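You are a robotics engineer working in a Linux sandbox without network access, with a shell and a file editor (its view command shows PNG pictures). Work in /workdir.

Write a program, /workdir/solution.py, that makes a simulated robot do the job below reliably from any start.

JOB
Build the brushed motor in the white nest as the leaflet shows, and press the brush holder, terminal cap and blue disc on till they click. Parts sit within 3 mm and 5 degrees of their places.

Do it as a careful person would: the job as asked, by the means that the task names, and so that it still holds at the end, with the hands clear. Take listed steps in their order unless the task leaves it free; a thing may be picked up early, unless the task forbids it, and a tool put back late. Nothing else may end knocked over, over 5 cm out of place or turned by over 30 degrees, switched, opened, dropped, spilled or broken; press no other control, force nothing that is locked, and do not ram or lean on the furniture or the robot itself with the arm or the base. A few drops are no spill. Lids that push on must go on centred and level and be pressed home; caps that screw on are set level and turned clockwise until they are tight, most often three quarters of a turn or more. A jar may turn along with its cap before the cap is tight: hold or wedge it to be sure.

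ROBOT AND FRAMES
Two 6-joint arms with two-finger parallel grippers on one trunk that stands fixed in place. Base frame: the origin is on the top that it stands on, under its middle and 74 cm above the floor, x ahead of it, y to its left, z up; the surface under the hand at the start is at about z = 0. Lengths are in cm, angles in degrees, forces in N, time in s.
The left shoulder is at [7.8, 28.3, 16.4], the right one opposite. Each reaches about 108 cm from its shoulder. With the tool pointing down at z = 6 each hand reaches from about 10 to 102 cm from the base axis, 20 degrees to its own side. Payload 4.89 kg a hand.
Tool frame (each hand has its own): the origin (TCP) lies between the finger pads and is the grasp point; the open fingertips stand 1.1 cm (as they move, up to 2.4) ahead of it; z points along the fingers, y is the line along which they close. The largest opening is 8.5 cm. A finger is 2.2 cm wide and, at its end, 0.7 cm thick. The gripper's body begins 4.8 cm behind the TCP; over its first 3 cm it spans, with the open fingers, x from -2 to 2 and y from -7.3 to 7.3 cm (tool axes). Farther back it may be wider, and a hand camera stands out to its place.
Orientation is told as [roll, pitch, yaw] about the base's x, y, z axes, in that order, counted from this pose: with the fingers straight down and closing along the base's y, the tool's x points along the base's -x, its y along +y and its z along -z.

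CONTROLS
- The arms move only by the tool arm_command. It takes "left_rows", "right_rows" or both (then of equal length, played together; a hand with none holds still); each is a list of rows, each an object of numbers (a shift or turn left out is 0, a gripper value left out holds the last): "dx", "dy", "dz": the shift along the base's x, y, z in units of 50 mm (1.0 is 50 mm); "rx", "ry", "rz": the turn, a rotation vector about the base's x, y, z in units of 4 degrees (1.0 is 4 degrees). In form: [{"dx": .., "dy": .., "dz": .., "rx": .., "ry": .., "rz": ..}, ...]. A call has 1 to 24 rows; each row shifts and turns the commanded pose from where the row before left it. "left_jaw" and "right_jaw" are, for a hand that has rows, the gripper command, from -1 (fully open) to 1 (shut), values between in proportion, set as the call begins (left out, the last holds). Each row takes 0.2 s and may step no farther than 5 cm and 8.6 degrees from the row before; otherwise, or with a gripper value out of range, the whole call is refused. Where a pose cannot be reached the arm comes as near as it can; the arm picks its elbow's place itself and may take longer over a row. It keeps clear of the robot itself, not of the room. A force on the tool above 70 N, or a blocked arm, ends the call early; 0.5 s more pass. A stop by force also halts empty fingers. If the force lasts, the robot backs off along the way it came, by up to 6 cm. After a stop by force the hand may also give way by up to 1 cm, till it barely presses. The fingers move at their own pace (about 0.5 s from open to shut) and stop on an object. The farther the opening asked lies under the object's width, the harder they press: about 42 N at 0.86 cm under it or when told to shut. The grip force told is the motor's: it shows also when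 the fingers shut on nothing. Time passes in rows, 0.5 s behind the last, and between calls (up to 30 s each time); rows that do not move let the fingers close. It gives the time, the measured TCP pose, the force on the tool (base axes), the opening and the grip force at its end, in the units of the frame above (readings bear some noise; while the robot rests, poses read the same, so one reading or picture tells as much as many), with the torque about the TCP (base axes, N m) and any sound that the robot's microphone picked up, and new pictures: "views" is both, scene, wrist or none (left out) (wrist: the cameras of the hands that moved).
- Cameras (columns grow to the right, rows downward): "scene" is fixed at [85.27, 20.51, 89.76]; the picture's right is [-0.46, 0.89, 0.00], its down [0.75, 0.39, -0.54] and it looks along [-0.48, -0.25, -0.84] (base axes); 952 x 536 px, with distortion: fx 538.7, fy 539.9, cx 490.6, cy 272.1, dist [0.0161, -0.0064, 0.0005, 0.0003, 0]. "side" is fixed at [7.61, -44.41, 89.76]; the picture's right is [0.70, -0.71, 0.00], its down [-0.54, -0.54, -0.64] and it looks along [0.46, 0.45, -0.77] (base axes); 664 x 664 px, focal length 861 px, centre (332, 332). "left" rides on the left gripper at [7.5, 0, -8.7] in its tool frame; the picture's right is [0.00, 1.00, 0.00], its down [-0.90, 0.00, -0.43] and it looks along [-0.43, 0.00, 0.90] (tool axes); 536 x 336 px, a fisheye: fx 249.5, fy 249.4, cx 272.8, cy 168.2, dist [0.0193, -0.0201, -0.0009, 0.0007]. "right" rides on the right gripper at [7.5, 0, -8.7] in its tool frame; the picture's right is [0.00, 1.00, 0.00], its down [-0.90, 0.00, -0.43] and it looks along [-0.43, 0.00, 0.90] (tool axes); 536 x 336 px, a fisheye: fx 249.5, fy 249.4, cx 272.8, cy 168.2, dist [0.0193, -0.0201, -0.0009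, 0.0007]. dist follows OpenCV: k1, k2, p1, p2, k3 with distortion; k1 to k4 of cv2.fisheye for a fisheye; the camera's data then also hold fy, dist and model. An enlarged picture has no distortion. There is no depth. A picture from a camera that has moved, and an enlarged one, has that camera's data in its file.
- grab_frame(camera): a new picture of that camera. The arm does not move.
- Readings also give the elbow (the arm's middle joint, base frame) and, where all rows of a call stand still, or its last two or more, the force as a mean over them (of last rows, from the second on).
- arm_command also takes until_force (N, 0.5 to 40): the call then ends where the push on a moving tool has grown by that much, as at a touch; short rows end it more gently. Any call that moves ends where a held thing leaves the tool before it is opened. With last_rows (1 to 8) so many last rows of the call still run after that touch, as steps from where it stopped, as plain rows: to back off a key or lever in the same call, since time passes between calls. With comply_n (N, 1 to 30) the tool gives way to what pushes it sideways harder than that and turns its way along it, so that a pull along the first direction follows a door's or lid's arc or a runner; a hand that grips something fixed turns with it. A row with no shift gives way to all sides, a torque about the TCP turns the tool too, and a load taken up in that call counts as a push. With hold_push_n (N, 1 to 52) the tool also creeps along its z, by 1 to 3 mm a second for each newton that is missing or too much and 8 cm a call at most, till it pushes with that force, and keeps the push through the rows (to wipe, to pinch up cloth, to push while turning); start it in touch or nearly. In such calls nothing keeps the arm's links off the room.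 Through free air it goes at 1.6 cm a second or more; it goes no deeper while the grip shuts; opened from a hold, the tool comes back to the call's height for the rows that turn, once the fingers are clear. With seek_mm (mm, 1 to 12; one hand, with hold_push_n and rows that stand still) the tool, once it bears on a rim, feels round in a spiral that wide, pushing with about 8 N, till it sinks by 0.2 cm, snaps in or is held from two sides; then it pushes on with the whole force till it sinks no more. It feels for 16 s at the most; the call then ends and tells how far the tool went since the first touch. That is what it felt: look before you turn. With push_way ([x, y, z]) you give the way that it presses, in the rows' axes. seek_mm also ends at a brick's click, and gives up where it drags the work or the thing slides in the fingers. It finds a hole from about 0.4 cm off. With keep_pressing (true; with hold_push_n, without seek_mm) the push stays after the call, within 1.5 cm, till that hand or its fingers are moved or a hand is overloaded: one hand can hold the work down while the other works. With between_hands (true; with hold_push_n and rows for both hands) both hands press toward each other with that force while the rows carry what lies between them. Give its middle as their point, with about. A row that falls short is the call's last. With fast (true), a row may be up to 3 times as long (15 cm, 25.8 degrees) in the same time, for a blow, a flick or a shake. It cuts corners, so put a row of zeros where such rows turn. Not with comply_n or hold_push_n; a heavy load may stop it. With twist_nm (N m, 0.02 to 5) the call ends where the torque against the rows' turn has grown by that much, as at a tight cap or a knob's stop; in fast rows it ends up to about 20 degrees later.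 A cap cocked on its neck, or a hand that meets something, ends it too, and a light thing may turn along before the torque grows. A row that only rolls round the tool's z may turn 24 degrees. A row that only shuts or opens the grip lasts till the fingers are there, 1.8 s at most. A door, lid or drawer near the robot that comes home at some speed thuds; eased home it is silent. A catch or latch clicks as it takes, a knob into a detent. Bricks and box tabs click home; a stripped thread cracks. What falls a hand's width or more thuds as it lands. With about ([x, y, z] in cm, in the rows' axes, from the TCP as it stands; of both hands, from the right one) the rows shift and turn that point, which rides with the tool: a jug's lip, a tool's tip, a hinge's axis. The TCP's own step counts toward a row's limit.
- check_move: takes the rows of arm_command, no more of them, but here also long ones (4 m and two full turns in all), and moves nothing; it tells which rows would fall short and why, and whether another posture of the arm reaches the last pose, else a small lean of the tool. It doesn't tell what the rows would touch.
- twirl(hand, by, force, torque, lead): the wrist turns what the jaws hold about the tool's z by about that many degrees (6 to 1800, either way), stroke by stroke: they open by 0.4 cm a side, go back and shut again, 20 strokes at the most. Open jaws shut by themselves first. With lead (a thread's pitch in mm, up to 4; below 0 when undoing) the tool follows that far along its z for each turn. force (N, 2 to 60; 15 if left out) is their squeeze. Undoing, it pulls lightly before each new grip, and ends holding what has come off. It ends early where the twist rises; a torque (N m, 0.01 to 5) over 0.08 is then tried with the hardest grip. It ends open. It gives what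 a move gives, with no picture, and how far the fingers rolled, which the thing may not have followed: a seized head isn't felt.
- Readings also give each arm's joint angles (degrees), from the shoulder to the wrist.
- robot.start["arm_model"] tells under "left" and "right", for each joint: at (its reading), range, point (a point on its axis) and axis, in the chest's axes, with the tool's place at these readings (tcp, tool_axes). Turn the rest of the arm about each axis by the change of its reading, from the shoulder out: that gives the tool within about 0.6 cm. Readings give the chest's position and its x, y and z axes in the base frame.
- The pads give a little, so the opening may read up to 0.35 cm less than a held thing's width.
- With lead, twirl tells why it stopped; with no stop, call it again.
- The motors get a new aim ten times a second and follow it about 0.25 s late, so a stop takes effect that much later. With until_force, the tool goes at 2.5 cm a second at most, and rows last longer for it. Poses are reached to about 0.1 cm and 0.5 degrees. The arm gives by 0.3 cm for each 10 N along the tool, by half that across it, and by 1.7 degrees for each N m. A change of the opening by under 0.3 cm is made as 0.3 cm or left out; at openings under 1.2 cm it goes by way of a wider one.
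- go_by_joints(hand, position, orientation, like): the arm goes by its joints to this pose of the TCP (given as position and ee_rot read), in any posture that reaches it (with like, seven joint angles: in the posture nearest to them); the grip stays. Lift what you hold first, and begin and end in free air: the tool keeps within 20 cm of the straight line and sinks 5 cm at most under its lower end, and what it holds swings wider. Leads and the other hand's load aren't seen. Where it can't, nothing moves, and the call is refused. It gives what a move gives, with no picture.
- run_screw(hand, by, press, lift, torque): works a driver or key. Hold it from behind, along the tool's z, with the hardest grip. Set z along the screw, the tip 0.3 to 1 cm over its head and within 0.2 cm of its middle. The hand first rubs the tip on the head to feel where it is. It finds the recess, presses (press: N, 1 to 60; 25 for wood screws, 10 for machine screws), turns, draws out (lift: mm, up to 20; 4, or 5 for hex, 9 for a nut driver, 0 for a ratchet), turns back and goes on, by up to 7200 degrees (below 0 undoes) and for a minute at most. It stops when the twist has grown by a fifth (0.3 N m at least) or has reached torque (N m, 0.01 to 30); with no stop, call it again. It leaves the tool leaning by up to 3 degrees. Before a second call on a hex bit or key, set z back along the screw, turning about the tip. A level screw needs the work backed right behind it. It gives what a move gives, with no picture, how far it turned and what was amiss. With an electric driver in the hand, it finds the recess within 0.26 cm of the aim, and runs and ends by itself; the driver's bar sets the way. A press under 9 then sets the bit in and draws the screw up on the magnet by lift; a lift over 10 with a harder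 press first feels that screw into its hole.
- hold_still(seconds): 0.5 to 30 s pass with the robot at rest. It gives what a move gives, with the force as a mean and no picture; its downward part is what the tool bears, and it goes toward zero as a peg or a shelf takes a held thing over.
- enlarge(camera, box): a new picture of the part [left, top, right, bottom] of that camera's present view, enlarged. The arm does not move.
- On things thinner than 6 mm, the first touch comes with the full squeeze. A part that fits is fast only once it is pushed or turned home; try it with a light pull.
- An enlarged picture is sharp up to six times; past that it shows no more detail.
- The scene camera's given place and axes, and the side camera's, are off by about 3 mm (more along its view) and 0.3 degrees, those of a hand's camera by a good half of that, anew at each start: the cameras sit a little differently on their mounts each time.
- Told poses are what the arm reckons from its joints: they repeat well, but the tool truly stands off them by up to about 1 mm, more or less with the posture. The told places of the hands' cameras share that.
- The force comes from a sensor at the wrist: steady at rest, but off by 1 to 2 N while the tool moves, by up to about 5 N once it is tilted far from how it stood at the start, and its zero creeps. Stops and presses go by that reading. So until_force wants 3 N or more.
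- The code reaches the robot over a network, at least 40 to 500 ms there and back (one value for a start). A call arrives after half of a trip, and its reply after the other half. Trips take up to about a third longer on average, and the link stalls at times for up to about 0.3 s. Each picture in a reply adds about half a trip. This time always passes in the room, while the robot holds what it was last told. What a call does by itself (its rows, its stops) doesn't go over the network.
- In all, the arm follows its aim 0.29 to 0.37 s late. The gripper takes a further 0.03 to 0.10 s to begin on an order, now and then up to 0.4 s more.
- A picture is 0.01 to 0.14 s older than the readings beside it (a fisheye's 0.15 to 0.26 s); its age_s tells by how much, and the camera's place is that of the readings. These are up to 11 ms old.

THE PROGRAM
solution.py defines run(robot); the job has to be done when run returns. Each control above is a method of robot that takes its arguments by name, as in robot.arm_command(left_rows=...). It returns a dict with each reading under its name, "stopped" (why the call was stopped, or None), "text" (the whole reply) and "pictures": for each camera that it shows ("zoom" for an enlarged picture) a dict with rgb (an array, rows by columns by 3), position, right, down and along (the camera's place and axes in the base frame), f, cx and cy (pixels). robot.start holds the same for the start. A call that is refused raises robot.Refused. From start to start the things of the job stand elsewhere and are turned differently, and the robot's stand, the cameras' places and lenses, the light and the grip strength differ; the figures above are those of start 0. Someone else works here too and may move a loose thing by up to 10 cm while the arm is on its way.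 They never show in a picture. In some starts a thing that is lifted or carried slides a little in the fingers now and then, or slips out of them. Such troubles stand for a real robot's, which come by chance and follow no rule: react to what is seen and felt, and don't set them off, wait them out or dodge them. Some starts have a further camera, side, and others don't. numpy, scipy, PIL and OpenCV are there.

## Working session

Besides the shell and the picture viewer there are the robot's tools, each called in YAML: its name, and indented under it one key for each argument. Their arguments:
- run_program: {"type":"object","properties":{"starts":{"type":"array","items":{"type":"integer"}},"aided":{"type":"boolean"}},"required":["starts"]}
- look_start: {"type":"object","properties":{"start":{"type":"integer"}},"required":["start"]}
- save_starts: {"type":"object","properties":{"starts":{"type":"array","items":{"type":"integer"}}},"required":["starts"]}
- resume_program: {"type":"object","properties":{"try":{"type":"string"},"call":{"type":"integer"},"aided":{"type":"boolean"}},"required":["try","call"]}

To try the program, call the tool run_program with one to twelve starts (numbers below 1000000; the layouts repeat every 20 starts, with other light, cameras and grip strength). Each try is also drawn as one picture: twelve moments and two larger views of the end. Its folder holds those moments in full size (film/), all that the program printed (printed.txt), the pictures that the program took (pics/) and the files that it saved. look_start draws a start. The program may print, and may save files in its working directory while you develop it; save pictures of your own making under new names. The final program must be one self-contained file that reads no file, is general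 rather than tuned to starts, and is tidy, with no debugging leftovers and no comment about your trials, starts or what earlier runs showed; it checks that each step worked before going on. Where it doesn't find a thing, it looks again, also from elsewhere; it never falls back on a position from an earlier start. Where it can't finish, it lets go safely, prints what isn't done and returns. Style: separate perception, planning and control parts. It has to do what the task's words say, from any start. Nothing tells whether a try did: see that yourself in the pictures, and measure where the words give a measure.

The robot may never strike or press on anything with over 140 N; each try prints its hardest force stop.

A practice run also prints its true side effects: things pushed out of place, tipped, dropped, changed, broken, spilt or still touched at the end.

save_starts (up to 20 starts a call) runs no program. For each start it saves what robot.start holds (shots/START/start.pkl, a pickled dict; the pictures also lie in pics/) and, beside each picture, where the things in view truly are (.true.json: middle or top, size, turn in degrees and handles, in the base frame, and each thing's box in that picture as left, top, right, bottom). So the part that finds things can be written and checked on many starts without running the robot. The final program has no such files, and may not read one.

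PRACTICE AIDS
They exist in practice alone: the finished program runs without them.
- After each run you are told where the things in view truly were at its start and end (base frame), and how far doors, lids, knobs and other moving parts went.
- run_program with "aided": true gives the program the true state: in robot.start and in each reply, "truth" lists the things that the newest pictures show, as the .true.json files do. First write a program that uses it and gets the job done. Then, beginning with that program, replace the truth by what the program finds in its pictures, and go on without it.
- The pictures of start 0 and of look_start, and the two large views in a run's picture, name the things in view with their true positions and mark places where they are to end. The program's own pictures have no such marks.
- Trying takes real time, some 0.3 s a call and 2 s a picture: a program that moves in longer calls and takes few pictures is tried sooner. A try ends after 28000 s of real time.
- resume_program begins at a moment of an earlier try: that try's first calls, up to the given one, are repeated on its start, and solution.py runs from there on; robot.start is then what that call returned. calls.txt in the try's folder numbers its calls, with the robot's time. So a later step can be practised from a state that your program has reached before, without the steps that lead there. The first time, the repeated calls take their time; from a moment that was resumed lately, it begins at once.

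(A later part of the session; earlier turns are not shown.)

```bash
cd /workdir && cat src/p5_job.py
```

```text
# ======================================================================================
# The job: one part after the other, each step checked
# ======================================================================================

SEATED = 0.2  # a part that stands less than this over its seat is home
THINNEST_GRIP = 0.8  # fingers that close farther than this have lost the part
SQUARE = 2.0  # a part that is turned by less than this lies as the leaflet shows
ATTEMPTS = 10  # for each part


class Assembly:
    """Builds the motor with one arm at a time, while the other waits out of the way."""

    def __init__(self, robot):
        self.arm, self.idle = Arm(robot, "right"), Arm(robot, "left")
        self.scene = Scene()
        self.misturns = {}  # of each part, as it was seen when it had been fitted
        self.load = None  # the part in the hand and its pose in the tool's frame
        self.taken_from = None  # where the tool would put that part back, if it has to

    # ---- getting about

    def park(self, arm):
        arm.follow(arc_path(arm, 140 * SIDES[arm.side], 52), 4.8, rest_between=False)

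    def change_arms(self):
        self.park(self.arm)
        self.arm, self.idle = self.idle, self.arm
        self.arm.follow(arc_path(self.arm, *arm_polar(self.arm, [32, 0, 0])), 4.8, rest_between=False)
        if self.arm.nest is None and not self.calibrate(self.scene.fixtures[NEST]):
            self.arm.nest = self.idle.nest

    def travel(self, goal, then=(), **options):
        """Takes a clear way to the goal if the arm reaches it and the poses after it."""
        points, leave_out = hand_points(self.arm.opening), ()
        if self.load:
            part, held = self.load
            points, leave_out = np.vstack([points, held.to_outer(part.hull)]), (part,)
        for path in routes(self.arm, Obstacles(self.scene, leave_out), self.arm.aim, goal, points):
            if self.arm.can_follow([*path, *then]):
                self.arm.follow(path, **options)
                self.arm.tare()
                return True
        return False

    def rise(self):
        """Lifts the hand clear and points it straight down."""
        above = self.arm.aim.at_height(max(self.arm.aim.p[2], HOVER))
        self.arm.follow([above], step=3.0)
        if above.tilt < 178:
            self.travel(straightened(above))

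    # ---- looking

    def survey(self, wanted, least_views=1):
        """Looks over the bench from place after place until the things are found; returns the views."""
        views = []
        for goal in lookouts(self.arm):
            path = [pulled_in(self.arm, self.arm.aim.at_height(max(goal.p[2], self.arm.aim.p[2])))]
            path += glide(self.arm, path[0], goal)
            if self.arm.can_follow(path):
                self.arm.follow(path)
                views.append(self.arm.look_around())
                self.scene.take_in(views[-1])
            if len(views) >= least_views and set(wanted) <= set(self.scene.places(SURE)):
                break
        return views

    def search_for(self, part):
        """Looks for a missing part; if it stands nowhere, it may have tipped over."""
        views = self.survey([part])
        if part not in self.scene.places(SURE):
            for view in views:
                self.scene.take_in_fallen(view, part)

    def calibrate(self, nest):
        """Measures the nest and the camera's mount; returns whether the nest was there."""
        views = [self.arm.look_at(nest.p + 2 * UP, 6.5)
                 for goal in calibration_poses(self.arm, self.scene, nest) if self.travel(goal)]
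        result = calibrate(views, nest, self.scene.built)
        if result:
            self.arm.mount_error, self.arm.nest = result
        return bool(result)

    def find_nest(self):
        self.survey((NEST, *LEAFLET_ORDER), least_views=4)
        for _ in range(3):
            nest = self.scene.places(SURE).get(NEST)
            if nest and self.calibrate(nest):
                self.scene.fixtures[NEST] = self.arm.nest
                return
            if nest:
                self.scene.doubt(NEST, nest)
            self.survey([NEST])
        raise Trouble("the nest was not found")

    def examine(self, part, guess, reach):
        """The pose of a part from a close view, or None if it is not there."""
        pose = recognise(self.arm.look_at_part(part, guess, reach), part, guess, reach)
        if pose:
            self.scene.confirm(part, pose)
        return pose

    def inspect(self, part):
        """The pose of the part on the motor, or None if it is not there."""
        seat = self.arm.seat(part)
        others = motor_bodies(self.arm.nest, self.scene.built)
        for goal in inspection_poses(self.arm):
            if apart(self.arm.aim, goal) + abs(wrap(self.arm.aim.yaw - goal.yaw)) > 1:
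                if not self.travel(goal):
                    continue
            view = self.arm.look_at(seat.p + part.height * UP, 4.0)
            for heights in ([0], np.arange(0.3, part.entry - part.seat + 0.2, 0.3)):
                pose, support = measure_on_motor(view, part, seat, others, heights)
                if support > 0.5:
                    return measure_turn(view, part, pose) or pose
        return None

    # ---- taking a part

    def hover_over(self, part, pose, turn_known):
        """Brings a hand over the part; returns its pose for the grasp, or None if none gets at it."""
        for groups in good_grasps(part, pose, turn_known), awkward_grasps(part, pose):
            for arm in self.arm, self.idle:
                if arm is not self.arm and grasps(arm, self.scene, part, pose, groups):
                    self.change_arms()
                for grasp, opening in grasps(arm, self.scene, part, pose, groups):
                    if self.travel(grasp.at_height(HOVER), [grasp], opening=opening):
                        return grasp
        return None

    def approach(self, part):
        """Finds the part on the bench, wherever it has got to; returns its pose."""
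        searched = False
        for _ in range(8):
            if not searched and part not in self.scene.places(SURE):
                self.search_for(part)
                searched = True
            guess = self.scene.places().get(part)
            if guess is None:
                break
            if self.hover_over(part, guess, turn_known=False):
                pose = self.examine(part, guess, 1.0)
                if pose:
                    return pose
                self.rise()
                self.scene.doubt(part, guess)
                self.scene.take_in(self.arm.look_around())
            else:
                self.scene.doubt(part, guess)
        raise Trouble("it was not found where a hand can get at it")

    def grip(self, part, pose):
        """Closes the fingers on the part, after a last look at it."""
        grasp = self.hover_over(part, pose, turn_known=True)
        if grasp is None:
            raise Trouble("no hand can get at it")
        arm = self.arm
        arm.follow([grasp.at_height(pose.to_outer(part.hull)[:, 2].max() + 3.5)], step=3.0)
        seen = self.examine(part, pose, 0.5)
        if seen is None or seen.R[:, 2] @ pose.R[:, 2] < 0.9:
            raise Trouble("it was not as it had been seen")
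        shift = (part.middle(seen) - part.middle(pose)) * [1, 1, 0]
        grasp = grasp.shifted(shift)
        arm.follow([grasp.at_height(arm.aim.p[2] - 0.6)])
        if arm.feel_to(grasp, 5):
            raise Trouble("the fingers met something on their way down")
        arm.set_opening(0)
        if not -0.4 < arm.opening - part.width(pose, grasp.R[:, 1]) < 0.3:
            raise Trouble("the fingers did not get it")
        # The pads turn a lying part parallel to themselves.
        self.load = part, arm.pose.inverse() @ (seen if seen.upright else pose.shifted(shift))
        self.taken_from = arm.pose

    def holds_load(self):
        return self.load is not None and self.arm.opening > THINNEST_GRIP

    def check_load(self):
        """Measures how the part now sits in the fingers."""
        part, held = self.load
        if not self.holds_load():
            raise Trouble("it slipped out of the fingers")
        view = self.arm.look_at_part(part, self.arm.pose @ held, 1.0)
        held, support = measure_held(view, part, held)
        if support < 0.3:
            raise Trouble("it could not be made out in the fingers")
        turned = measure_turn(view, part, view.hand @ held)
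        self.load = part, view.hand.inverse() @ turned if turned else held
        return self.load[1]

    def set_down(self):
        """Sets the part in the hand where the bench is free, and on its foot if that can be done."""
        for tool in put_downs(self.arm, self.scene, *self.load):
            above = tool.at_height(HOVER)
            if self.travel(above, [tool, above, straightened(above)], step=3.0):
                self.arm.follow([tool.shifted(1.5 * UP)], step=2.0)
                self.arm.feel_to(tool, 4)
                self.scene.forget(self.load[0])
                self.let_go()
                return self.scene.take_in(self.arm.look_around())
        raise Trouble("there was no room to set it down")

    def take(self, part):
        """Takes the part from the bench; if the grasp is no good for fitting, it is taken anew."""
        for _ in range(6):
            pose = self.approach(part)
            self.grip(part, pose)
            held = self.load[1]
            if can_right(held) if part is ROTOR else pose.upright and held.tilt > 175:
                return self.check_load()
            self.set_down()
        raise Trouble("it would not stand")

    # ---- fitting a part

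    def carry(self):
        """Brings the part over the motor; returns its pose there when it is seated."""
        part, held = self.load
        for seat in seats(self.arm, self.scene, part, held):
            above = seat @ Pose((part.entry + 1.0 - part.seat) * UP)
            if self.travel(above @ held.inverse(), [seat @ held.inverse()], step=3.0):
                return seat
        raise Trouble("there was no way to the nest")

    def height_over(self, seat):
        """How high the part in the hand is over its seat."""
        if not self.holds_load():
            raise Trouble("it slipped out of the fingers")
        return (self.arm.pose @ self.load[1]).p[2] - seat.p[2]

    def lower(self, seat):
        """Lines the part up with the motor and lets it down until it has found its way in."""
        part = self.load[0]
        for spiral in (0.2, 0.4, 0.6):
            held = self.check_load()
            above = (seat @ held.inverse()).shifted((part.entry + 0.3 - part.seat) * UP)
            self.arm.follow([above.shifted(0.7 * UP), above], step=1.0)
            bottom = deepest(part, seat, held)
            self.arm.feel_to(bottom, 8)
            if self.height_over(seat) > part.caught:
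                self.arm.seek(spiral)
                if self.arm.pose.p[2] < bottom.p[2]:
                    self.arm.follow([self.arm.aim.at_height(bottom.p[2])], step=1.0)
            if self.height_over(seat) <= part.caught:
                self.taken_from = None
                return
            self.arm.ease_off()
            self.arm.follow([self.arm.aim.at_height(above.p[2] + 0.7)], step=1.0)
        raise Trouble("it did not find its way in")

    def square_up(self, seat):
        """Turns the part in the hand until it lies as in its seat."""
        part = self.load[0]
        for _ in range(3 if part.marks else 0):
            error = part.misturn(self.arm.pose @ self.check_load(), seat)
            if abs(error) < 1.5:
                break
            self.arm.follow([self.arm.aim.turned(error * UP)])

    def press(self, forces, floor):
        """Presses harder and harder until the part has clicked, or the tool is at the floor."""
        for force in forces:
            if self.has_clicked() or self.arm.pose.p[2] < floor:
                break
            self.arm.push(force)

    def has_clicked(self):
        return self.arm.clicks + self.idle.clicks > 0

    def let_go(self):
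        self.arm.ease_off()
        self.arm.release()
        self.load = self.taken_from = None
        self.rise()

    def press_in_grip(self, seat):
        """Finishes with a part that has found its way in, and lets go of it."""
        part = self.load[0]
        self.square_up(seat)
        if part.clicks:
            self.press((15, 25, 35, 45), (seat @ self.load[1].inverse()).p[2] - 0.15)
        self.let_go()

    def press_from_above(self, part, height):
        """Presses with the fingertips on the top of a part that is not yet home."""
        for tool in press_poses(self.arm, self.scene, part):
            if self.travel(tool.at_height(HOVER), [tool], opening=part.press[0]):
                self.arm.follow([tool.shifted((height + 0.8) * UP)], step=2.0)
                self.arm.feel_to(tool.shifted(-0.5 * UP), 8)
                self.press((20, 30, 40, 52) if part.clicks else (12,), tool.p[2] - 0.4)
                self.arm.ease_off()
                return self.rise()
        raise Trouble("there was no way to press on it")

    def free_hand(self):
        """Sets down what the hand still carries, where it came from, and lifts the hand clear."""
        self.arm.ease_off()
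        if self.holds_load() and self.taken_from:
            clear = 3.5 if self.load[0] is ROTOR else 1.0
            self.travel(self.taken_from.shifted(clear * UP), step=3.0)
            self.arm.feel_to(self.taken_from.shifted(-UP), 5)
        self.let_go()

    def advance(self, part, pose):
        """Does what the part needs next, given its pose on the motor; returns False if nothing."""
        if pose is None:
            self.take(part)
            seat = self.carry()
            self.lower(seat)
            self.press_in_grip(seat)
            return True
        seat = self.arm.seat(part)
        height, misturn = pose.p[2] - seat.p[2], part.misturn(pose, seat)
        loose = part.clicks and not self.has_clicked()
        perched = loose and height > part.caught + SEATED
        if perched or (abs(misturn) > SQUARE and (loose or part is BRUSH_HOLDER)):
            seat = Pose(seat.p, turn(misturn * UP) @ pose.R)
            self.grip(part, pose)
            self.taken_from = None
            if perched:
                self.lower(seat)
            self.press_in_grip(seat)
        elif loose or height > SEATED:
            self.press_from_above(part, height)
        else:
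            self.misturns[part] = misturn
            return False
        return True

    def fit(self, part):
        """Fits the part; after a mishap it goes on from wherever the part is then."""
        self.arm.clicks = self.idle.clicks = 0
        pose = None
        for _ in range(ATTEMPTS):
            try:
                if not self.advance(part, pose):
                    self.scene.built.append(part)
                    return
            except Trouble as trouble:
                print(f"The {part.name} needs another attempt: {trouble}.")
                far_from_motor = apart(self.arm.aim, self.arm.nest) > 6
                self.free_hand()
                self.scene.take_in(self.arm.look_around())
                if pose is None and far_from_motor and part in self.scene.places():
                    continue
            pose = self.inspect(part)
        raise Trouble(f"the {part.name} could not be fitted")

    def square_motor(self):
        """Checks that the last presses have not turned the motor in the nest, or turns it back."""
        arm, opening = self.arm, CAP.grip[0] + SPARE_OPENING
        # Cap and brush holder now turn as one, so they share any turn that lies between them.
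        share = (self.misturns[CAP] - self.misturns[BRUSH_HOLDER]) / 2
        for _ in range(3):
            grasp = next((tool for tool in cap_grasps(arm, self.scene)
                          if self.travel(tool.at_height(HOVER), [tool], opening=opening)), None)
            pose = self.inspect(CAP)
            if pose is None:
                raise Trouble("the cap was not seen on the finished motor")
            misturn = CAP.misturn(pose, arm.seat(CAP)) - share
            if abs(misturn) < SQUARE:
                return
            if grasp and not arm.feel_to(grasp.shifted((pose.p - arm.nest.p) * [1, 1, 0]), 5):
                arm.set_opening(0)
                arm.follow([arm.aim.turned(misturn * UP)])
            self.let_go()
        raise Trouble("the motor is still turned in the nest")

    def build(self):
        self.park(self.idle)
        self.find_nest()
        for part in LEAFLET_ORDER:
            self.fit(part)
        self.square_motor()

    def give_up(self):
        """Lets go safely, takes the hand out of the way and says what is not done."""
        try:
            self.free_hand()
            self.arm.follow([pulled_in(self.arm, self.arm.aim.at_height(HIGH))])
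        except Trouble as trouble:
            print(f"The hand could not be taken clear: {trouble}.")
        for part in LEAFLET_ORDER:
            if part not in self.scene.built:
                print(f"Not done: the {part.name} is not fitted.")


def run(robot):
    assembly = Assembly(robot)
    try:
        assembly.build()
    except Exception as trouble:  # whatever it is, the hand has to let go and be clear
        print(f"Stopped: {trouble}.")
        assembly.give_up()
    else:
        print("The motor is built.")
```

```bash
cd /workdir && cat dev_log.py dev_tip.py dev_awk.py lg.sh show.py dv.py t13.py summ.py ed.py
```

```text
import pickle as _pk, time as _tm
_LOG=[]; _OUT=[]
def _say(*a): _OUT.append(' '.join(str(x) for x in a))
def _f(v,n=2): return '['+' '.join(f'{x:.{n}f}' for x in v)+']'
def _vd(v): return dict(rgb=cv2.imencode('.png',v.rgb)[1],f=v.focus,c=v.centre,told=(v.told_camera.p,v.told_camera.R),cam=(v.camera.p,v.camera.R),hand=(v.hand.p,v.hand.R),opening=v.opening)
def _wrapm(name):
    fn=globals()[name]
    def w(view,part,guess,*a):
        r=fn(view,part,guess,*a)
        if view.focus>420 and part is not NEST:
            p,s=r; d=p.p-guess.p
            _say(f'#{len(_LOG)}',name[8:],part.name,_f(p.p),'d',_f(d),'rot',_f(turn_between(guess.R,p.R),1),f'sup {s:.2f}',f'like {likeness(view,part.colours,p.p,CELL)[1].max():.2f}' if name=='measure_standing' else '')
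            _LOG.append(dict(kind=name,part=part.name,view=_vd(view),guess=(guess.p,guess.R),pose=(p.p,p.R),support=s))
        return r
    globals()[name]=w
for _n in ('measure_standing','measure_held','measure_on_motor'): _wrapm(_n)
_mt=measure_turn
def measure_turn(view,part,pose):
    r=_mt(view,part,pose)
    if part.marks: _OUT[-1]+=' turn '+str(r and round(wrap(r.yaw,360/part.marks[-1]),1))
    return r
_cal=calibrate
def calibrate(views,nest,built):
    r=_cal(views,nest,built)
    _LOG.append(dict(kind='cal',views=[_vd(v) for v in views],nest=(nest.p,nest.R),built=[p.name for p in built]))
    _say(f'#{len(_LOG)-1} cal',len(views),r and (_f(r[0].p),_f(turn_between(np.eye(3),r[0].R)),_f(r[1].p),round(r[1].yaw,2),round(r[1].tilt,2))); return r
_ti=Scene.take_in
def _take(self,view):
    _ti(self,view); _LOG.append(dict(kind='wide',view=_vd(view))); _say(f'#{len(_LOG)-1} wide',_f(view.hand.p,0))
Scene.take_in=_take
_cmd=Arm.command
def _command(self,rows,opening=None,**o):
    r=_cmd(self,rows,opening,**o); t=self.reading['text']; h=[l for l in t.splitlines() if 'heard' in l]
    if r or o or h or opening==0: _say(f"   t{self.reading['time']:.0f}",self.side[0],_f(self.pose.p),f'yaw {self.pose.yaw:.0f} o {self.opening}','F',_f(self.force,1),{k:v for k,v in o.items() if k!='push_way'} or '',(r or '')[:90],*h)
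    return r
Arm.command=_command
_print=print
def print(*a): _say('>>',*a)
_run=run
def run(robot):
    t0=_tm.time()
    try: _run(robot)
    finally:
        _print(' | '.join(l[3:] for l in _OUT if l.startswith('>>') and ':' in l)[:400]); _say('real',round(_tm.time()-t0)); open('log.txt','w').write('\n'.join(_OUT)+'\n'); _pk.dump(_LOG,open('log.pkl','wb'))
_rec=recognise
def recognise(view,part,guess,reach):
    r=_rec(view,part,guess,reach)
    if not guess.upright:
        _LOG.append(dict(kind='fallen',part=part.name,view=_vd(view),guess=(guess.p,guess.R),pose=((r or guess).p,(r or guess).R),support=_LAST[0]))
        _say(f'#{len(_LOG)-1} fallen',part.name,_f(part.middle(guess),1),f't{guess.tilt:.0f} y{wrap(guess.yaw):.0f} ->',r and f'{_f(part.middle(r),1)} t{r.tilt:.0f} y{wrap(r.yaw):.0f}',f'sup {_LAST[0]:.2f}')
    return r
_LAST=[0]; _mf=measure_fallen
def measure_fallen(*a):
    r=_mf(*a); _LAST[0]=r[1]; return r
_sf=Assembly.search_for
def _search_for(self,part):
    _sf(self,part); _say('  found',*[f'{s.score:.2f}@{_f(s.pose.p[:2] if s.pose.upright else part.middle(s.pose)[:2],0)}t{s.pose.tilt:.0f}' for s in sorted((s for s in self.scene.sightings if s.part is part),key=lambda s:-s.score)[:8]])
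Assembly.search_for=_search_for
_gu=Assembly.give_up
def _give_up(self):
    import traceback; _say(traceback.format_exc()); _gu(self)
Assembly.give_up=_give_up
# experiment: each part is let fall once, tilted, on its way to the nest
KEY={'can':'motor can','flux sleeve':'sleeve','magnet ring':'magnet','rotor':'rotor','brush holder':'brush','terminal cap':'terminal','blue disc':'disc'}
def _truth(robot,part):
    for cam in ('scene','right','left'):
        T=robot.grab_frame(camera=cam).get('truth') or []
        T=T.items() if isinstance(T,dict) else [(t['name'],t) for t in T]
        r=[t for n,t in T if KEY[part.name] in n]
        if r: return {k:r[0][k] for k in ('centre','yaw','tilt') if k in r[0]}
_carry=Assembly.carry; _DONE=set(); _RNG=[]
def _tip(self):
    part=self.load[0]; arm=self.arm
    if not _RNG: _RNG.append(np.random.default_rng(int(abs(arm.robot.start['right_position'][0]*100))+SEED))
    rng=_RNG[0]
    if part in _DONE or part.name not in WHICH: return _carry(self)
    _DONE.add(part)
    up=arm.aim.at_height(20); arm.follow([up],step=3.0)
    tilt={CAN:75,SLEEVE:75,MAGNET:72,ROTOR:25}.get(part,rng.uniform(70,85))
    held=self.load[1]; ob=Obstacles(self.scene,(part,)); pts=np.vstack([hand_points(6.0),held.to_outer(part.hull*[3,3,1])])
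    ch=[]
    for sh in grid(16,4,heading(0),heading(90)):
        pl=arm.aim.at_height(0).p+sh
        for yaw in (-50,0,50):
            t=Pose(pl,tool_axes(arm_polar(arm,pl)[0]+yaw,tilt)); ch.append((t.shifted(((rng.uniform(1,5) if part.clicks else .3)-lowest(t,pts))*UP),rng.uniform(0,.3)+abs(np.linalg.norm(pl[:2]-arm.nest.p[:2])-15)/20))
    for t in best_first(arm,ob,ch,pts):
        if self.travel(t.at_height(HOVER),[t],step=3.0):
            arm.follow([t]); arm.release(); arm.command([row()]*6); self.load=None; self.rise(); arm.set_opening(0)
            _say('DROP',part.name,_truth(arm.robot,part)); raise Trouble('dropped')
    return _carry(self)
Assembly.carry=_tip
SEED=0
WHICH=('rotor','brush holder','terminal cap','blue disc')
# experiment: the first grasp of each part (after any drop) is an awkward one; holder and cap are put on turned
_gg,_ag,_sd=good_grasps,awkward_grasps,Assembly.set_down; _AWK=set(); _R2=[]
def _on(part,pose): return part not in _AWK and pose.p[2]<3 and (part.name not in WHICH or part in _DONE)
def good_grasps(part,pose,k): return [] if _on(part,pose) else _gg(part,pose,k)
def awkward_grasps(part,pose):
    G=_ag(part,pose)
    if not _on(part,pose): return G
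    k=LEAFLET_ORDER.index(part)+_R2[0]
    if not 30<pose.tilt<160:
        want=(30,-30,15,-15)[k%4]; return [[(t,c) for t,c in G[0] if abs(wrap(pitch_for(t.R[2])-want))<2]]
    if len(G)>1 and k%2: return G[1:]
    return [[(t,c) for t,c in G[0] if abs(wrap(t.yaw-pose.yaw))<5]]
_gr=Assembly.grip
def _grip(self,part,pose):
    on=_on(part,pose); _gr(self,part,pose)
    if on: _AWK.add(part)
    _say('  grasp',part.name,f'tilt {pose.tilt:.0f} lean {pitch_for(self.arm.aim.R[2]):.0f} need {pitch_for(self.load[1].R[:,2]):.0f} right {can_right(self.load[1])}')
Assembly.grip=_grip
_sq=Assembly.square_up; _SQ=set()
def _square(self,seat):
    part=self.load[0]
    if part in (BRUSH_HOLDER,CAP) and part not in _SQ:
        _SQ.add(part); seat=seat.turned((6 if (_R2[0]+(part is CAP))%2 else -7)*UP)
    _sq(self,seat)
Assembly.square_up=_square
_b=Assembly.build
def _build(self):
    _R2.append(int(abs(self.arm.robot.start['right_position'][0]*100))); _b(self)
Assembly.build=_build
WHICH=('can','flux sleeve','magnet ring','rotor')
#!/bin/bash
# compact log: lg.sh RUN START [from] [n]
grep -v "on_motor.*sup 0\.[0-3]\| wide \| cal " runs/$1_start$2/log.txt | sed -E "s/ rot \[0.0 0.0 -?0.0\]//; s/\{'until_force': /{uf/; s/stopped in row.*asked.*/STOP/; s/'hold_push_n': /hp/" | tail -n +${3:-1} | head -${4:-200} | cut -c1-170
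from dv import *
import sys
L=load(sys.argv[1]); ids=[int(a) for a in sys.argv[2:]] or [i for i,e in enumerate(L) if 'pose' in e]
ims=[label(shown(L[i]),f"{i} {L[i].get('support',0):.2f}") for i in ids]
n=len(ims); cols=3 if n<=6 else 4 if n<=12 else 7
sheet(ims,min(cols,n),536 if n<=6 else 450 if n<=12 else 280)
"""dev helpers"""
import glob,pickle,json,numpy as np,cv2
exec('\n'.join(open(f).read() for f in sorted(glob.glob('/workdir/src/p[123]*.py'))),globals())
np.set_printoptions(precision=3,suppress=True,linewidth=200)
KEY={'can':'motor can','flux sleeve':'sleeve','magnet ring':'magnet','rotor':'rotor','brush holder':'brush','terminal cap':'terminal','blue disc':'disc'}
def true_xy(T,part):
    if part is NEST: return true_xy(T,ROTOR)+[-5,14]
    return np.array([t for m,t in T.items() if KEY[part.name] in m][0]['centre'][:2])
def draw(view,part,pose,img=None,others=(),col=(255,0,0),k=1):
    img=cv2.resize(view.rgb,None,fx=k,fy=k) if img is None else img
    o=Outline(view,part,pose,others)
    for u in view.pixels(pose.to_outer(o.points)): cv2.circle(img,tuple(np.round((u*k+(k-1)/2)*8).astype(int)),6,col,-1,cv2.LINE_AA,3)
    return img
def sheet(imgs,cols,w,name='pics/m.png'):
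    imgs=[cv2.resize(i,(w,w),interpolation=cv2.INTER_AREA) for i in imgs]
    while len(imgs)%cols: imgs.append(imgs[0]*0)
    cv2.imwrite(name,np.vstack([np.hstack(imgs[i:i+cols]) for i in range(0,len(imgs),cols)])[...,::-1])
def label(img,t): cv2.putText(img,t,(4,22),0,.7,(255,255,0),2); return img
PARTS={p.name:p for p in (NEST,*LEAFLET_ORDER)}
def mkview(d):
    rgb=cv2.imdecode(d['rgb'],1); R=d['told'][1]
    v=View(dict(rgb=rgb,f=d['f'],cx=d['c'][0],cy=d['c'][1],position=d['told'][0],right=R[:,0],down=R[:,1],along=R[:,2]),Pose([0,0,0]),Pose(*d['hand']),d['opening'])
    v.camera=Pose(*d['cam']); return v
def load(run): return pickle.load(open(glob.glob(f'/workdir/runs/{run}*/log.pkl')[0],'rb'))
def shown(e):
    v=mkview(e['view'])
    if 'pose' not in e: return v.rgb
    pose=Pose(*e['pose'])
    if e['kind']=='measure_held': pose=v.hand@pose
    return draw(v,PARTS[e['part']],pose)
def unwrap_ring(v,pose,r,z,w=.3,n=360):
    a=np.radians(np.arange(0,360,360/n)); rr=np.linspace(r+w,r-w,121)
    P=np.stack([rr[:,None]*np.cos(a),rr[:,None]*np.sin(a),z+0*rr[:,None]*a],-1)
    P=Pose(pose.p,pose.R@turn([0,0,bearing(pose.to_inner(v.camera.p))])).to_outer(P)
    im=sample(v.rgb,v.pixels(P)).copy(); im[60,::6]=(255,0,0); im[40,::30]=(0,255,255); im[80,::30]=(0,255,255); return im
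def votes(pairs,rmax,z0,z1,res=.01,half=None):
    r=np.arange(.1,rmax,res); z=np.arange(z0,z1,res); acc=0
    for v,pose in pairs:
        pose=Pose(pose.p,pose.R@turn([0,0,bearing(pose.to_inner(v.camera.p))]))
        for a in (range(0,360,12) if half is None else range(-half,half+1,6)):
            o=heading(a); P=pose.to_outer(r[None,:,None]*o+z[:,None,None]*UP); uv=v.pixels(P); t=unit(v.pixels(P+.01*(pose.R@np.cross(UP,o)))-uv)
            c=v.contrast(uv,t[...,::-1]*[1,-1]); acc=acc+c/(c+.01)
    acc/=len(pairs)*(30 if half is None else len(range(-half,half+1,6))); pk=np.argwhere(acc==ndimage.maximum_filter(acc,7))
    return [(round(float(r[j]),2),round(float(z[i]),2),round(float(acc[i,j]),2)) for i,j in sorted(pk,key=lambda p:-acc[tuple(p)])[:8]],acc
from dv import *
import sys
def scene_at(run,upto,built):
    L=load(run); sc=Scene()
    for i,e in enumerate(L[:upto+1]):
        if e['kind']=='wide': sc.take_in(mkview(e['view']))
        if e['kind']=='cal': sc.fixtures[NEST]=Pose(*e['nest'])
        if e['kind']=='measure_on_motor' and e['support']>.5 and PARTS[e['part']] not in sc.built: sc.built.append(PARTS[e['part']])
        if e['kind']=='measure_standing' and e['support']>.5: sc.confirm(PARTS[e['part']],Pose(*e['pose']))
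    return sc,L
if __name__=='__main__':
    sc,L=scene_at('024_start124',45,None); sc.forget(CAP)
    pose=CAP.tipped([49.2,-7.4,0],0,180); sc.confirm(CAP,pose)
    d=sc.clutter(); 
    for y in range(-16,2,2): print(y,d[30+44:30+62,80+y].round(0).astype(int))
    ob=Obstacles(sc,(CAP,))
    for g,c in leaning_grasps(CAP,pose)[::2]:
        P=g.to_outer(hand_points(5.7)); print(round(wrap(g.yaw)),round(180-g.tilt),round(ob.gap(P),1),end=' | ')
    sheet([mkview(L[i]['view']).rgb for i in (35,36,37)],3,536)
import glob,sys,re
for d in sorted(glob.glob(f'runs/{sys.argv[1]}*'),key=lambda d:int(d.split('start')[1])):
    L=open(d+'/log.txt').read().splitlines(); o=[]
    sup=lambda k:min([float(re.search(r'sup (\S+)',l)[1]) for l in L if k in l and 'sup' in l] or [9])
    snaps=[(re.search(r"push_n': (\d+)",l) or [0,'-'])[1] for l in L if 'snap' in l]
    turns=[l.split()[-1] for l in L if 'on_motor' in l and 'turn' in l]
    slides=[(l.split()[2],re.search(r' d (\[.*?\]) rot (\[.*?\])',l).groups()) for l in L if ' held ' in l and 'sup' in l and (abs(float(re.search(r' d \[\S+ \S+ (\S+)\]',l)[1]))>.15 or abs(float(re.search(r'rot \[\S+ (\S+)',l)[1]))>1.2)]
    print(d.split('start')[1],'seek',sum('seek_mm' in l for l in L),'snap',*snaps,'turn',*turns,'held',sup(' held '),'mot',sup('on_motor'),'cal',sum(' cal ' in l for l in L),'wide',sum(' wide ' in l for l in L),'thud',sum('thud' in l for l in L),L[-1],slides or '')
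def sub(f,a,b):
    f={'1':'src/p1_model.py','2':'src/p2_perception.py','3':'src/p3_planning.py','4':'src/p4_control.py','5':'src/p5_job.py'}.get(str(f),f)
    s=open(f).read(); assert s.count(a)==1,(f,a,s.count(a)); open(f,'w').write(s.replace(a,b))
def between(f,a,b,new):
    f={'1':'src/p1_model.py','2':'src/p2_perception.py','3':'src/p3_planning.py','4':'src/p4_control.py','5':'src/p5_job.py'}.get(str(f),f)
    s=open(f).read(); assert s.count(a)==1,(f,a,s.count(a)); i=s.index(a); j=s.index(b,i+1) if b else len(s); open(f,'w').write(s[:i]+new+s[j:])
```

```bash
cd /workdir && ./lg.sh 026 9 1 45; echo ------; ./lg.sh 026 3 1 45; python3 show.py 026_start9 30 31 32 33 34 35 2>&1 | tail -3; cp pics/m.png pics/m9.png
```

```text
#5 standing can [26.92 7.16 0.00] d [0.20 0.14 0.00] sup 0.84 like 1.00
#6 standing can [26.93 7.14 0.00] d [0.02 -0.02 0.00] sup 0.86 like 0.99
   t72 r [26.94 7.13 5.76] yaw 60 o 5.72 F [-0.2 0.3 -0.2] {uf5} 
   t73 r [26.93 7.12 5.77] yaw 60 o 4.16 F [0.1 0.0 0.1]  
  grasp can tilt 0 lean -0 need 0 right True
#7 held can [-0.02 0.04 5.80] d [0.00 0.01 0.03] rot [-0.1 -0.2 -0.0] sup 0.85 
   t92 r [26.89 7.12 17.99] yaw 52 o 0.0 F [0.0 0.1 -0.0]  
DROP can {'centre': [28.5, 9.7, 2.1], 'yaw': 143.0, 'tilt': 90}
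>> The can needs another attempt: dropped.
#9 standing can [27.98 7.58 0.00] d [1.04 0.44 0.00] sup 0.11 like 0.71
  found 0.90@[28 10]t90 0.87@[29 10]t89 0.73@[28 10]t94 0.65@[29 9]t89 0.60@[28 10]t88 0.46@[49 8]t0 0.29@[29 9]t0 0.26@[29 12]t0
#20 fallen can [28.4 9.8 2.1] t90 y-126 -> [28.5 9.8 2.0] t90 y-126 sup 0.75
#21 fallen can [28.5 9.8 2.0] t90 y-126 -> [28.5 9.8 2.0] t90 y-127 sup 0.61
   t168 r [28.57 9.74 3.06] yaw -36 o 7.51 F [-0.3 0.0 -0.3] {uf5} 
   t170 r [28.56 9.73 3.04] yaw -36 o 5.92 F [-0.2 -0.7 -0.2]  
  grasp can tilt 90 lean 0 need 97 right False
   t179 r [28.95 15.04 3.10] yaw 6 o 5.92 F [0.0 0.5 1.3] {uf4} 
  found 0.71@[30 15]t91 0.68@[29 15]t89 0.66@[29 15]t89 0.62@[29 15]t90 0.60@[30 15]t90 0.60@[29 15]t87 0.46@[49 8]t0 0.27@[30 17]t0
#32 fallen can [30.0 15.2 2.1] t91 y96 -> [29.6 15.2 2.0] t90 y96 sup 0.68
#33 fallen can [29.6 15.2 2.0] t90 y96 -> [29.5 15.2 2.1] t90 y-84 sup 0.72
>> The can needs another attempt: it was not as it had been seen.
#35 fallen can [29.5 15.2 2.1] t90 y-84 -> [29.9 15.2 2.1] t90 y93 sup 0.30
#36 fallen can [29.9 15.2 2.1] t90 y93 -> [29.6 15.2 2.1] t90 y-84 sup 0.76
>> The can needs another attempt: it was not as it had been seen.
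#38 fallen can [29.6 15.2 2.1] t90 y-84 -> [29.8 15.2 2.1] t90 y93 sup 0.34
#39 fallen can [29.8 15.2 2.1] t90 y93 -> [29.6 15.1 2.1] t90 y-84 sup 0.76
>> The can needs another attempt: it was not as it had been seen.
#41 fallen can [29.6 15.1 2.1] t90 y-84 -> [29.6 15.2 2.2] t91 y96 sup 0.62
#42 fallen can [29.6 15.2 2.2] t91 y96 -> [29.6 15.1 2.0] t90 y-84 sup 0.61
>> The can needs another attempt: it was not as it had been seen.
#44 fallen can [29.6 15.1 2.0] t90 y-84 -> [29.6 15.2 2.1] t91 y96 sup 0.58
#45 fallen can [29.6 15.2 2.1] t91 y96 -> [29.7 15.1 2.0] t90 y-82 sup 0.47
>> The can needs another attempt: it was not as it had been seen.
#47 fallen can [29.7 15.1 2.0] t90 y-82 -> [29.6 15.2 2.2] t91 y96 sup 0.63
#48 fallen can [29.6 15.2 2.2] t91 y96 -> [29.5 15.2 2.1] t89 y-85 sup 0.42
>> The can needs another attempt: it was not as it had been seen.
#50 fallen can [29.5 15.2 2.1] t89 y-85 -> [29.6 15.2 2.2] t91 y97 sup 0.44
#51 fallen can [29.6 15.2 2.2] t91 y97 -> [29.6 15.1 2.0] t90 y-84 sup 0.59
>> The can needs another attempt: it was not as it had been seen.
#53 fallen can [29.6 15.1 2.0] t90 y-84 -> [29.8 15.2 2.1] t91 y94 sup 0.33
#54 fallen can [29.8 15.2 2.1] t91 y94 -> [29.6 15.1 2.0] t90 y-84 sup 0.75
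>> The can needs another attempt: it was not as it had been seen.
#56 fallen can [29.6 15.1 2.0] t90 y-84 -> [29.6 15.2 2.1] t91 y96 sup 0.61
#57 fallen can [29.6 15.2 2.1] t91 y96 -> [29.6 15.1 2.1] t90 y-84 sup 0.65
>> The can needs another attempt: it was not as it had been seen.
------
#5 standing can [25.93 20.53 0.00] d [-0.01 -0.03 0.00] sup 0.74 like 1.00
#6 standing can [25.95 20.51 0.00] d [0.02 -0.02 0.00] sup 0.76 like 1.00
   t84 r [26.01 20.54 5.77] yaw 75 o 5.72 F [0.2 -0.1 -0.3] {uf5} 
   t85 r [26.00 20.54 5.77] yaw 75 o 4.2 F [0.4 -0.9 -0.2]  
  grasp can tilt 0 lean 0 need 0 right True
#7 held can [0.05 0.03 5.79] d [0.01 -0.01 0.02] rot [-0.0 -0.3 -0.0] sup 0.89 
   t104 r [25.99 8.49 18.03] yaw 54 o 0.0 F [0.2 -0.0 0.1]  
DROP can {'centre': [26.9, 9.5, 2.1], 'yaw': 143.0, 'tilt': 90}
>> The can needs another attempt: dropped.
#9 standing can [26.29 19.79 0.00] d [0.35 -0.72 0.00] sup 0.00 like 0.00
  found 0.89@[27 10]t90 0.84@[27 10]t93 0.71@[27 10]t92 0.56@[26 11]t91 0.55@[27 9]t88 0.47@[48 -11]t0 0.27@[40 10]t0 0.26@[28 9]t0
#20 fallen can [26.9 9.6 2.1] t90 y53 -> [26.9 9.7 2.0] t90 y53 sup 0.66
#21 fallen can [26.9 9.7 2.0] t90 y53 -> [27.0 9.6 2.0] t90 y53 sup 0.68
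   t184 r [27.01 9.61 3.20] yaw -37 o 7.48 F [-0.3 0.1 0.1] {uf5} 
   t186 r [27.01 9.61 3.25] yaw -37 o 5.92 F [-0.3 0.4 2.5]  
  grasp can tilt 90 lean 0 need -64 right False
   t188 r [27.00 9.57 17.97] yaw -37 o 0.0 F [-0.1 0.3 -1.2]  stopped in row 6 (right hand): the held thing left the tool; the commanded pose is now the
>> The can needs another attempt: stopped in row 6 (right hand): the held thing left the tool; the commanded pose is now the measured one.
#24 fallen can [27.0 9.6 2.0] t90 y53 -> None sup 0.07
#26 standing can [30.87 14.89 0.00] d [-0.03 0.03 0.00] sup 0.52 like 0.99
#27 standing can [30.81 14.82 0.00] d [-0.06 -0.06 0.00] sup 0.03 like 0.00
>> The can needs another attempt: it was not as it had been seen.
#29 standing can [30.11 8.95 0.00] d [-0.01 -0.04 0.00] sup 0.51 like 0.99
#30 standing can [30.12 8.94 0.00] d [0.01 -0.00 0.00] sup 0.34 like 0.99
>> The can needs another attempt: it was not as it had been seen.
#32 standing can [30.09 8.95 0.00] d [-0.02 0.01 0.00] sup 0.57 like 0.99
#33 standing can [30.09 8.93 0.00] d [0.00 -0.03 0.00] sup 0.31 like 0.99
>> The can needs another attempt: it was not as it had been seen.
#35 standing can [30.08 8.95 0.00] d [-0.01 -0.00 0.00] sup 0.43 like 0.99
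#36 standing can [30.12 8.93 0.00] d [0.04 -0.02 0.00] sup 0.30 like 0.99
>> The can needs another attempt: it was not as it had been seen.
#38 standing can [30.08 8.96 0.00] d [-0.01 0.01 0.00] sup 0.53 like 0.99
#39 standing can [30.13 8.94 0.00] d [0.05 -0.02 0.00] sup 0.34 like 0.99
>> The can needs another attempt: it was not as it had been seen.
#41 standing can [30.12 8.94 0.00] d [0.04 -0.02 0.00] sup 0.54 like 0.99
#42 standing can [30.08 8.95 0.00] d [-0.04 0.01 0.00] sup 0.32 like 0.99
>> The can needs another attempt: it was not as it had been seen.
#44 standing can [30.09 8.97 0.00] d [-0.03 0.02 0.00] sup 0.48 like 0.99
#45 standing can [30.09 8.92 0.00] d [0.01 -0.05 0.00] sup 0.33 like 0.99
>> The can needs another attempt: it was not as it had been seen.
#47 standing can [30.09 8.95 0.00] d [0.00 -0.01 0.00] sup 0.50 like 0.99
#48 standing can [30.10 8.91 0.00] d [0.01 -0.04 0.00] sup 0.34 like 0.99
>> The can needs another attempt: it was not as it had been seen.
>> Stopped: the can could not be fitted.
Traceback (most recent call last):
```

View /workdir/pics/m9.png

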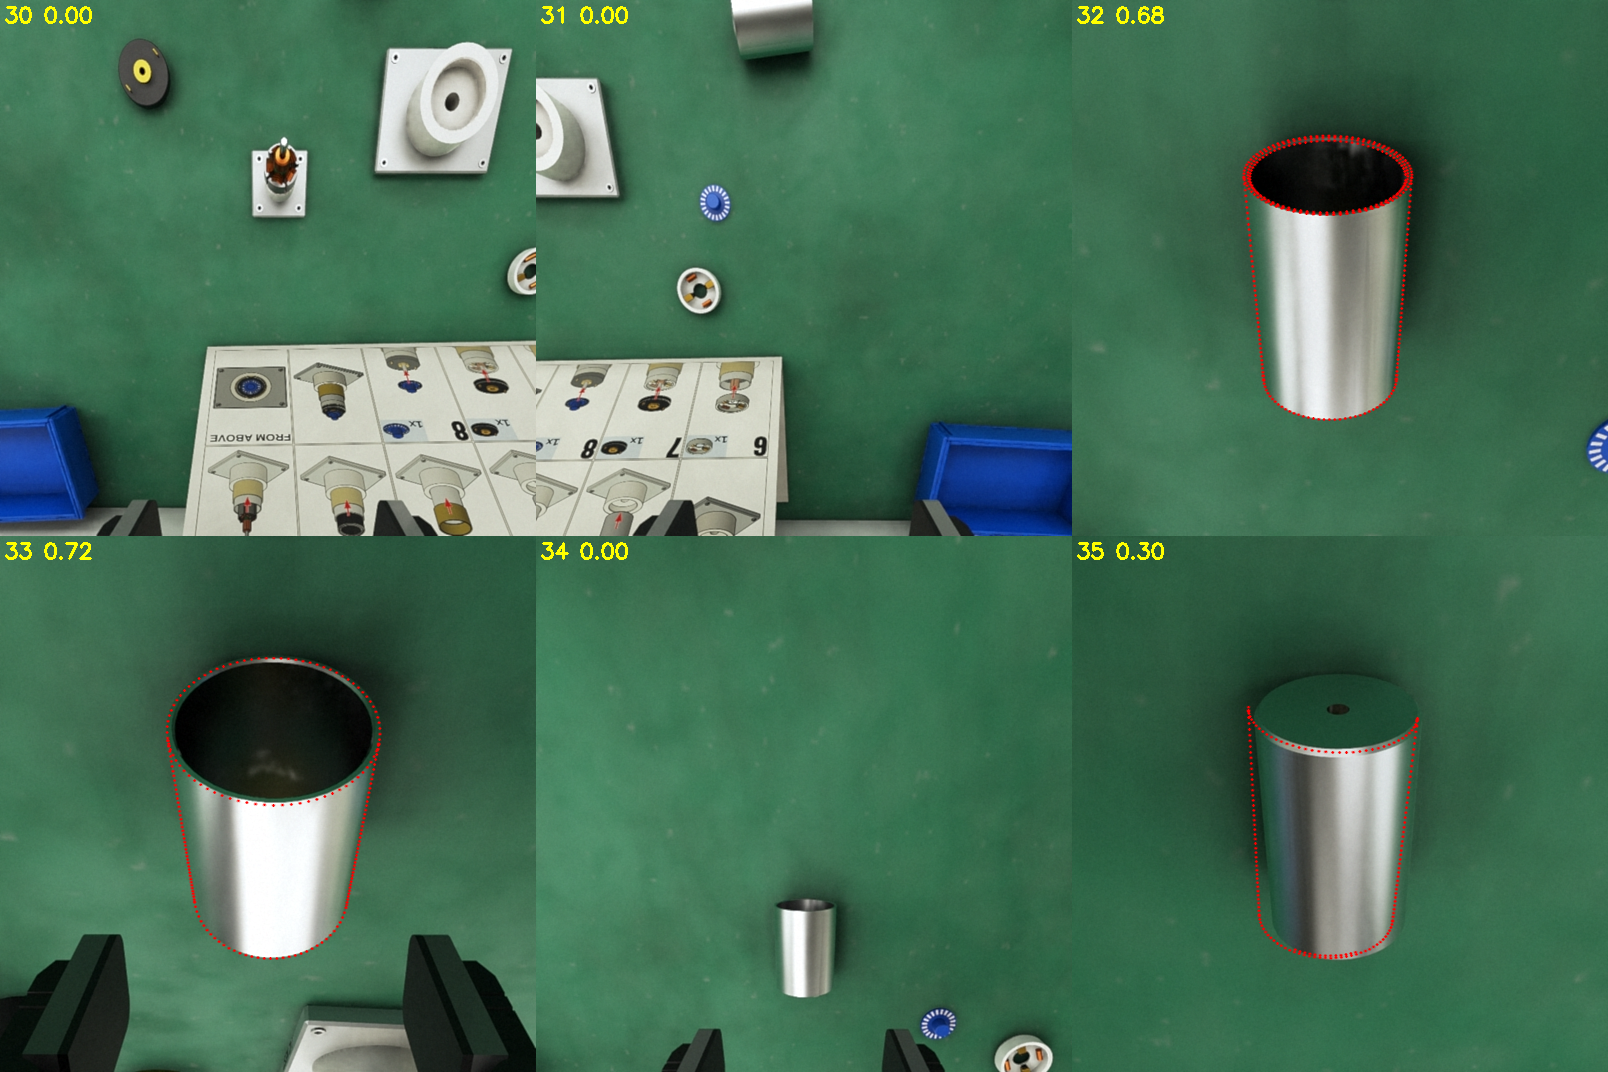

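```bash
cd /workdir && python3 show.py 026_start3 20 26 27 29 30 33 2>&1 | tail -3
```

```text
(no output)
```

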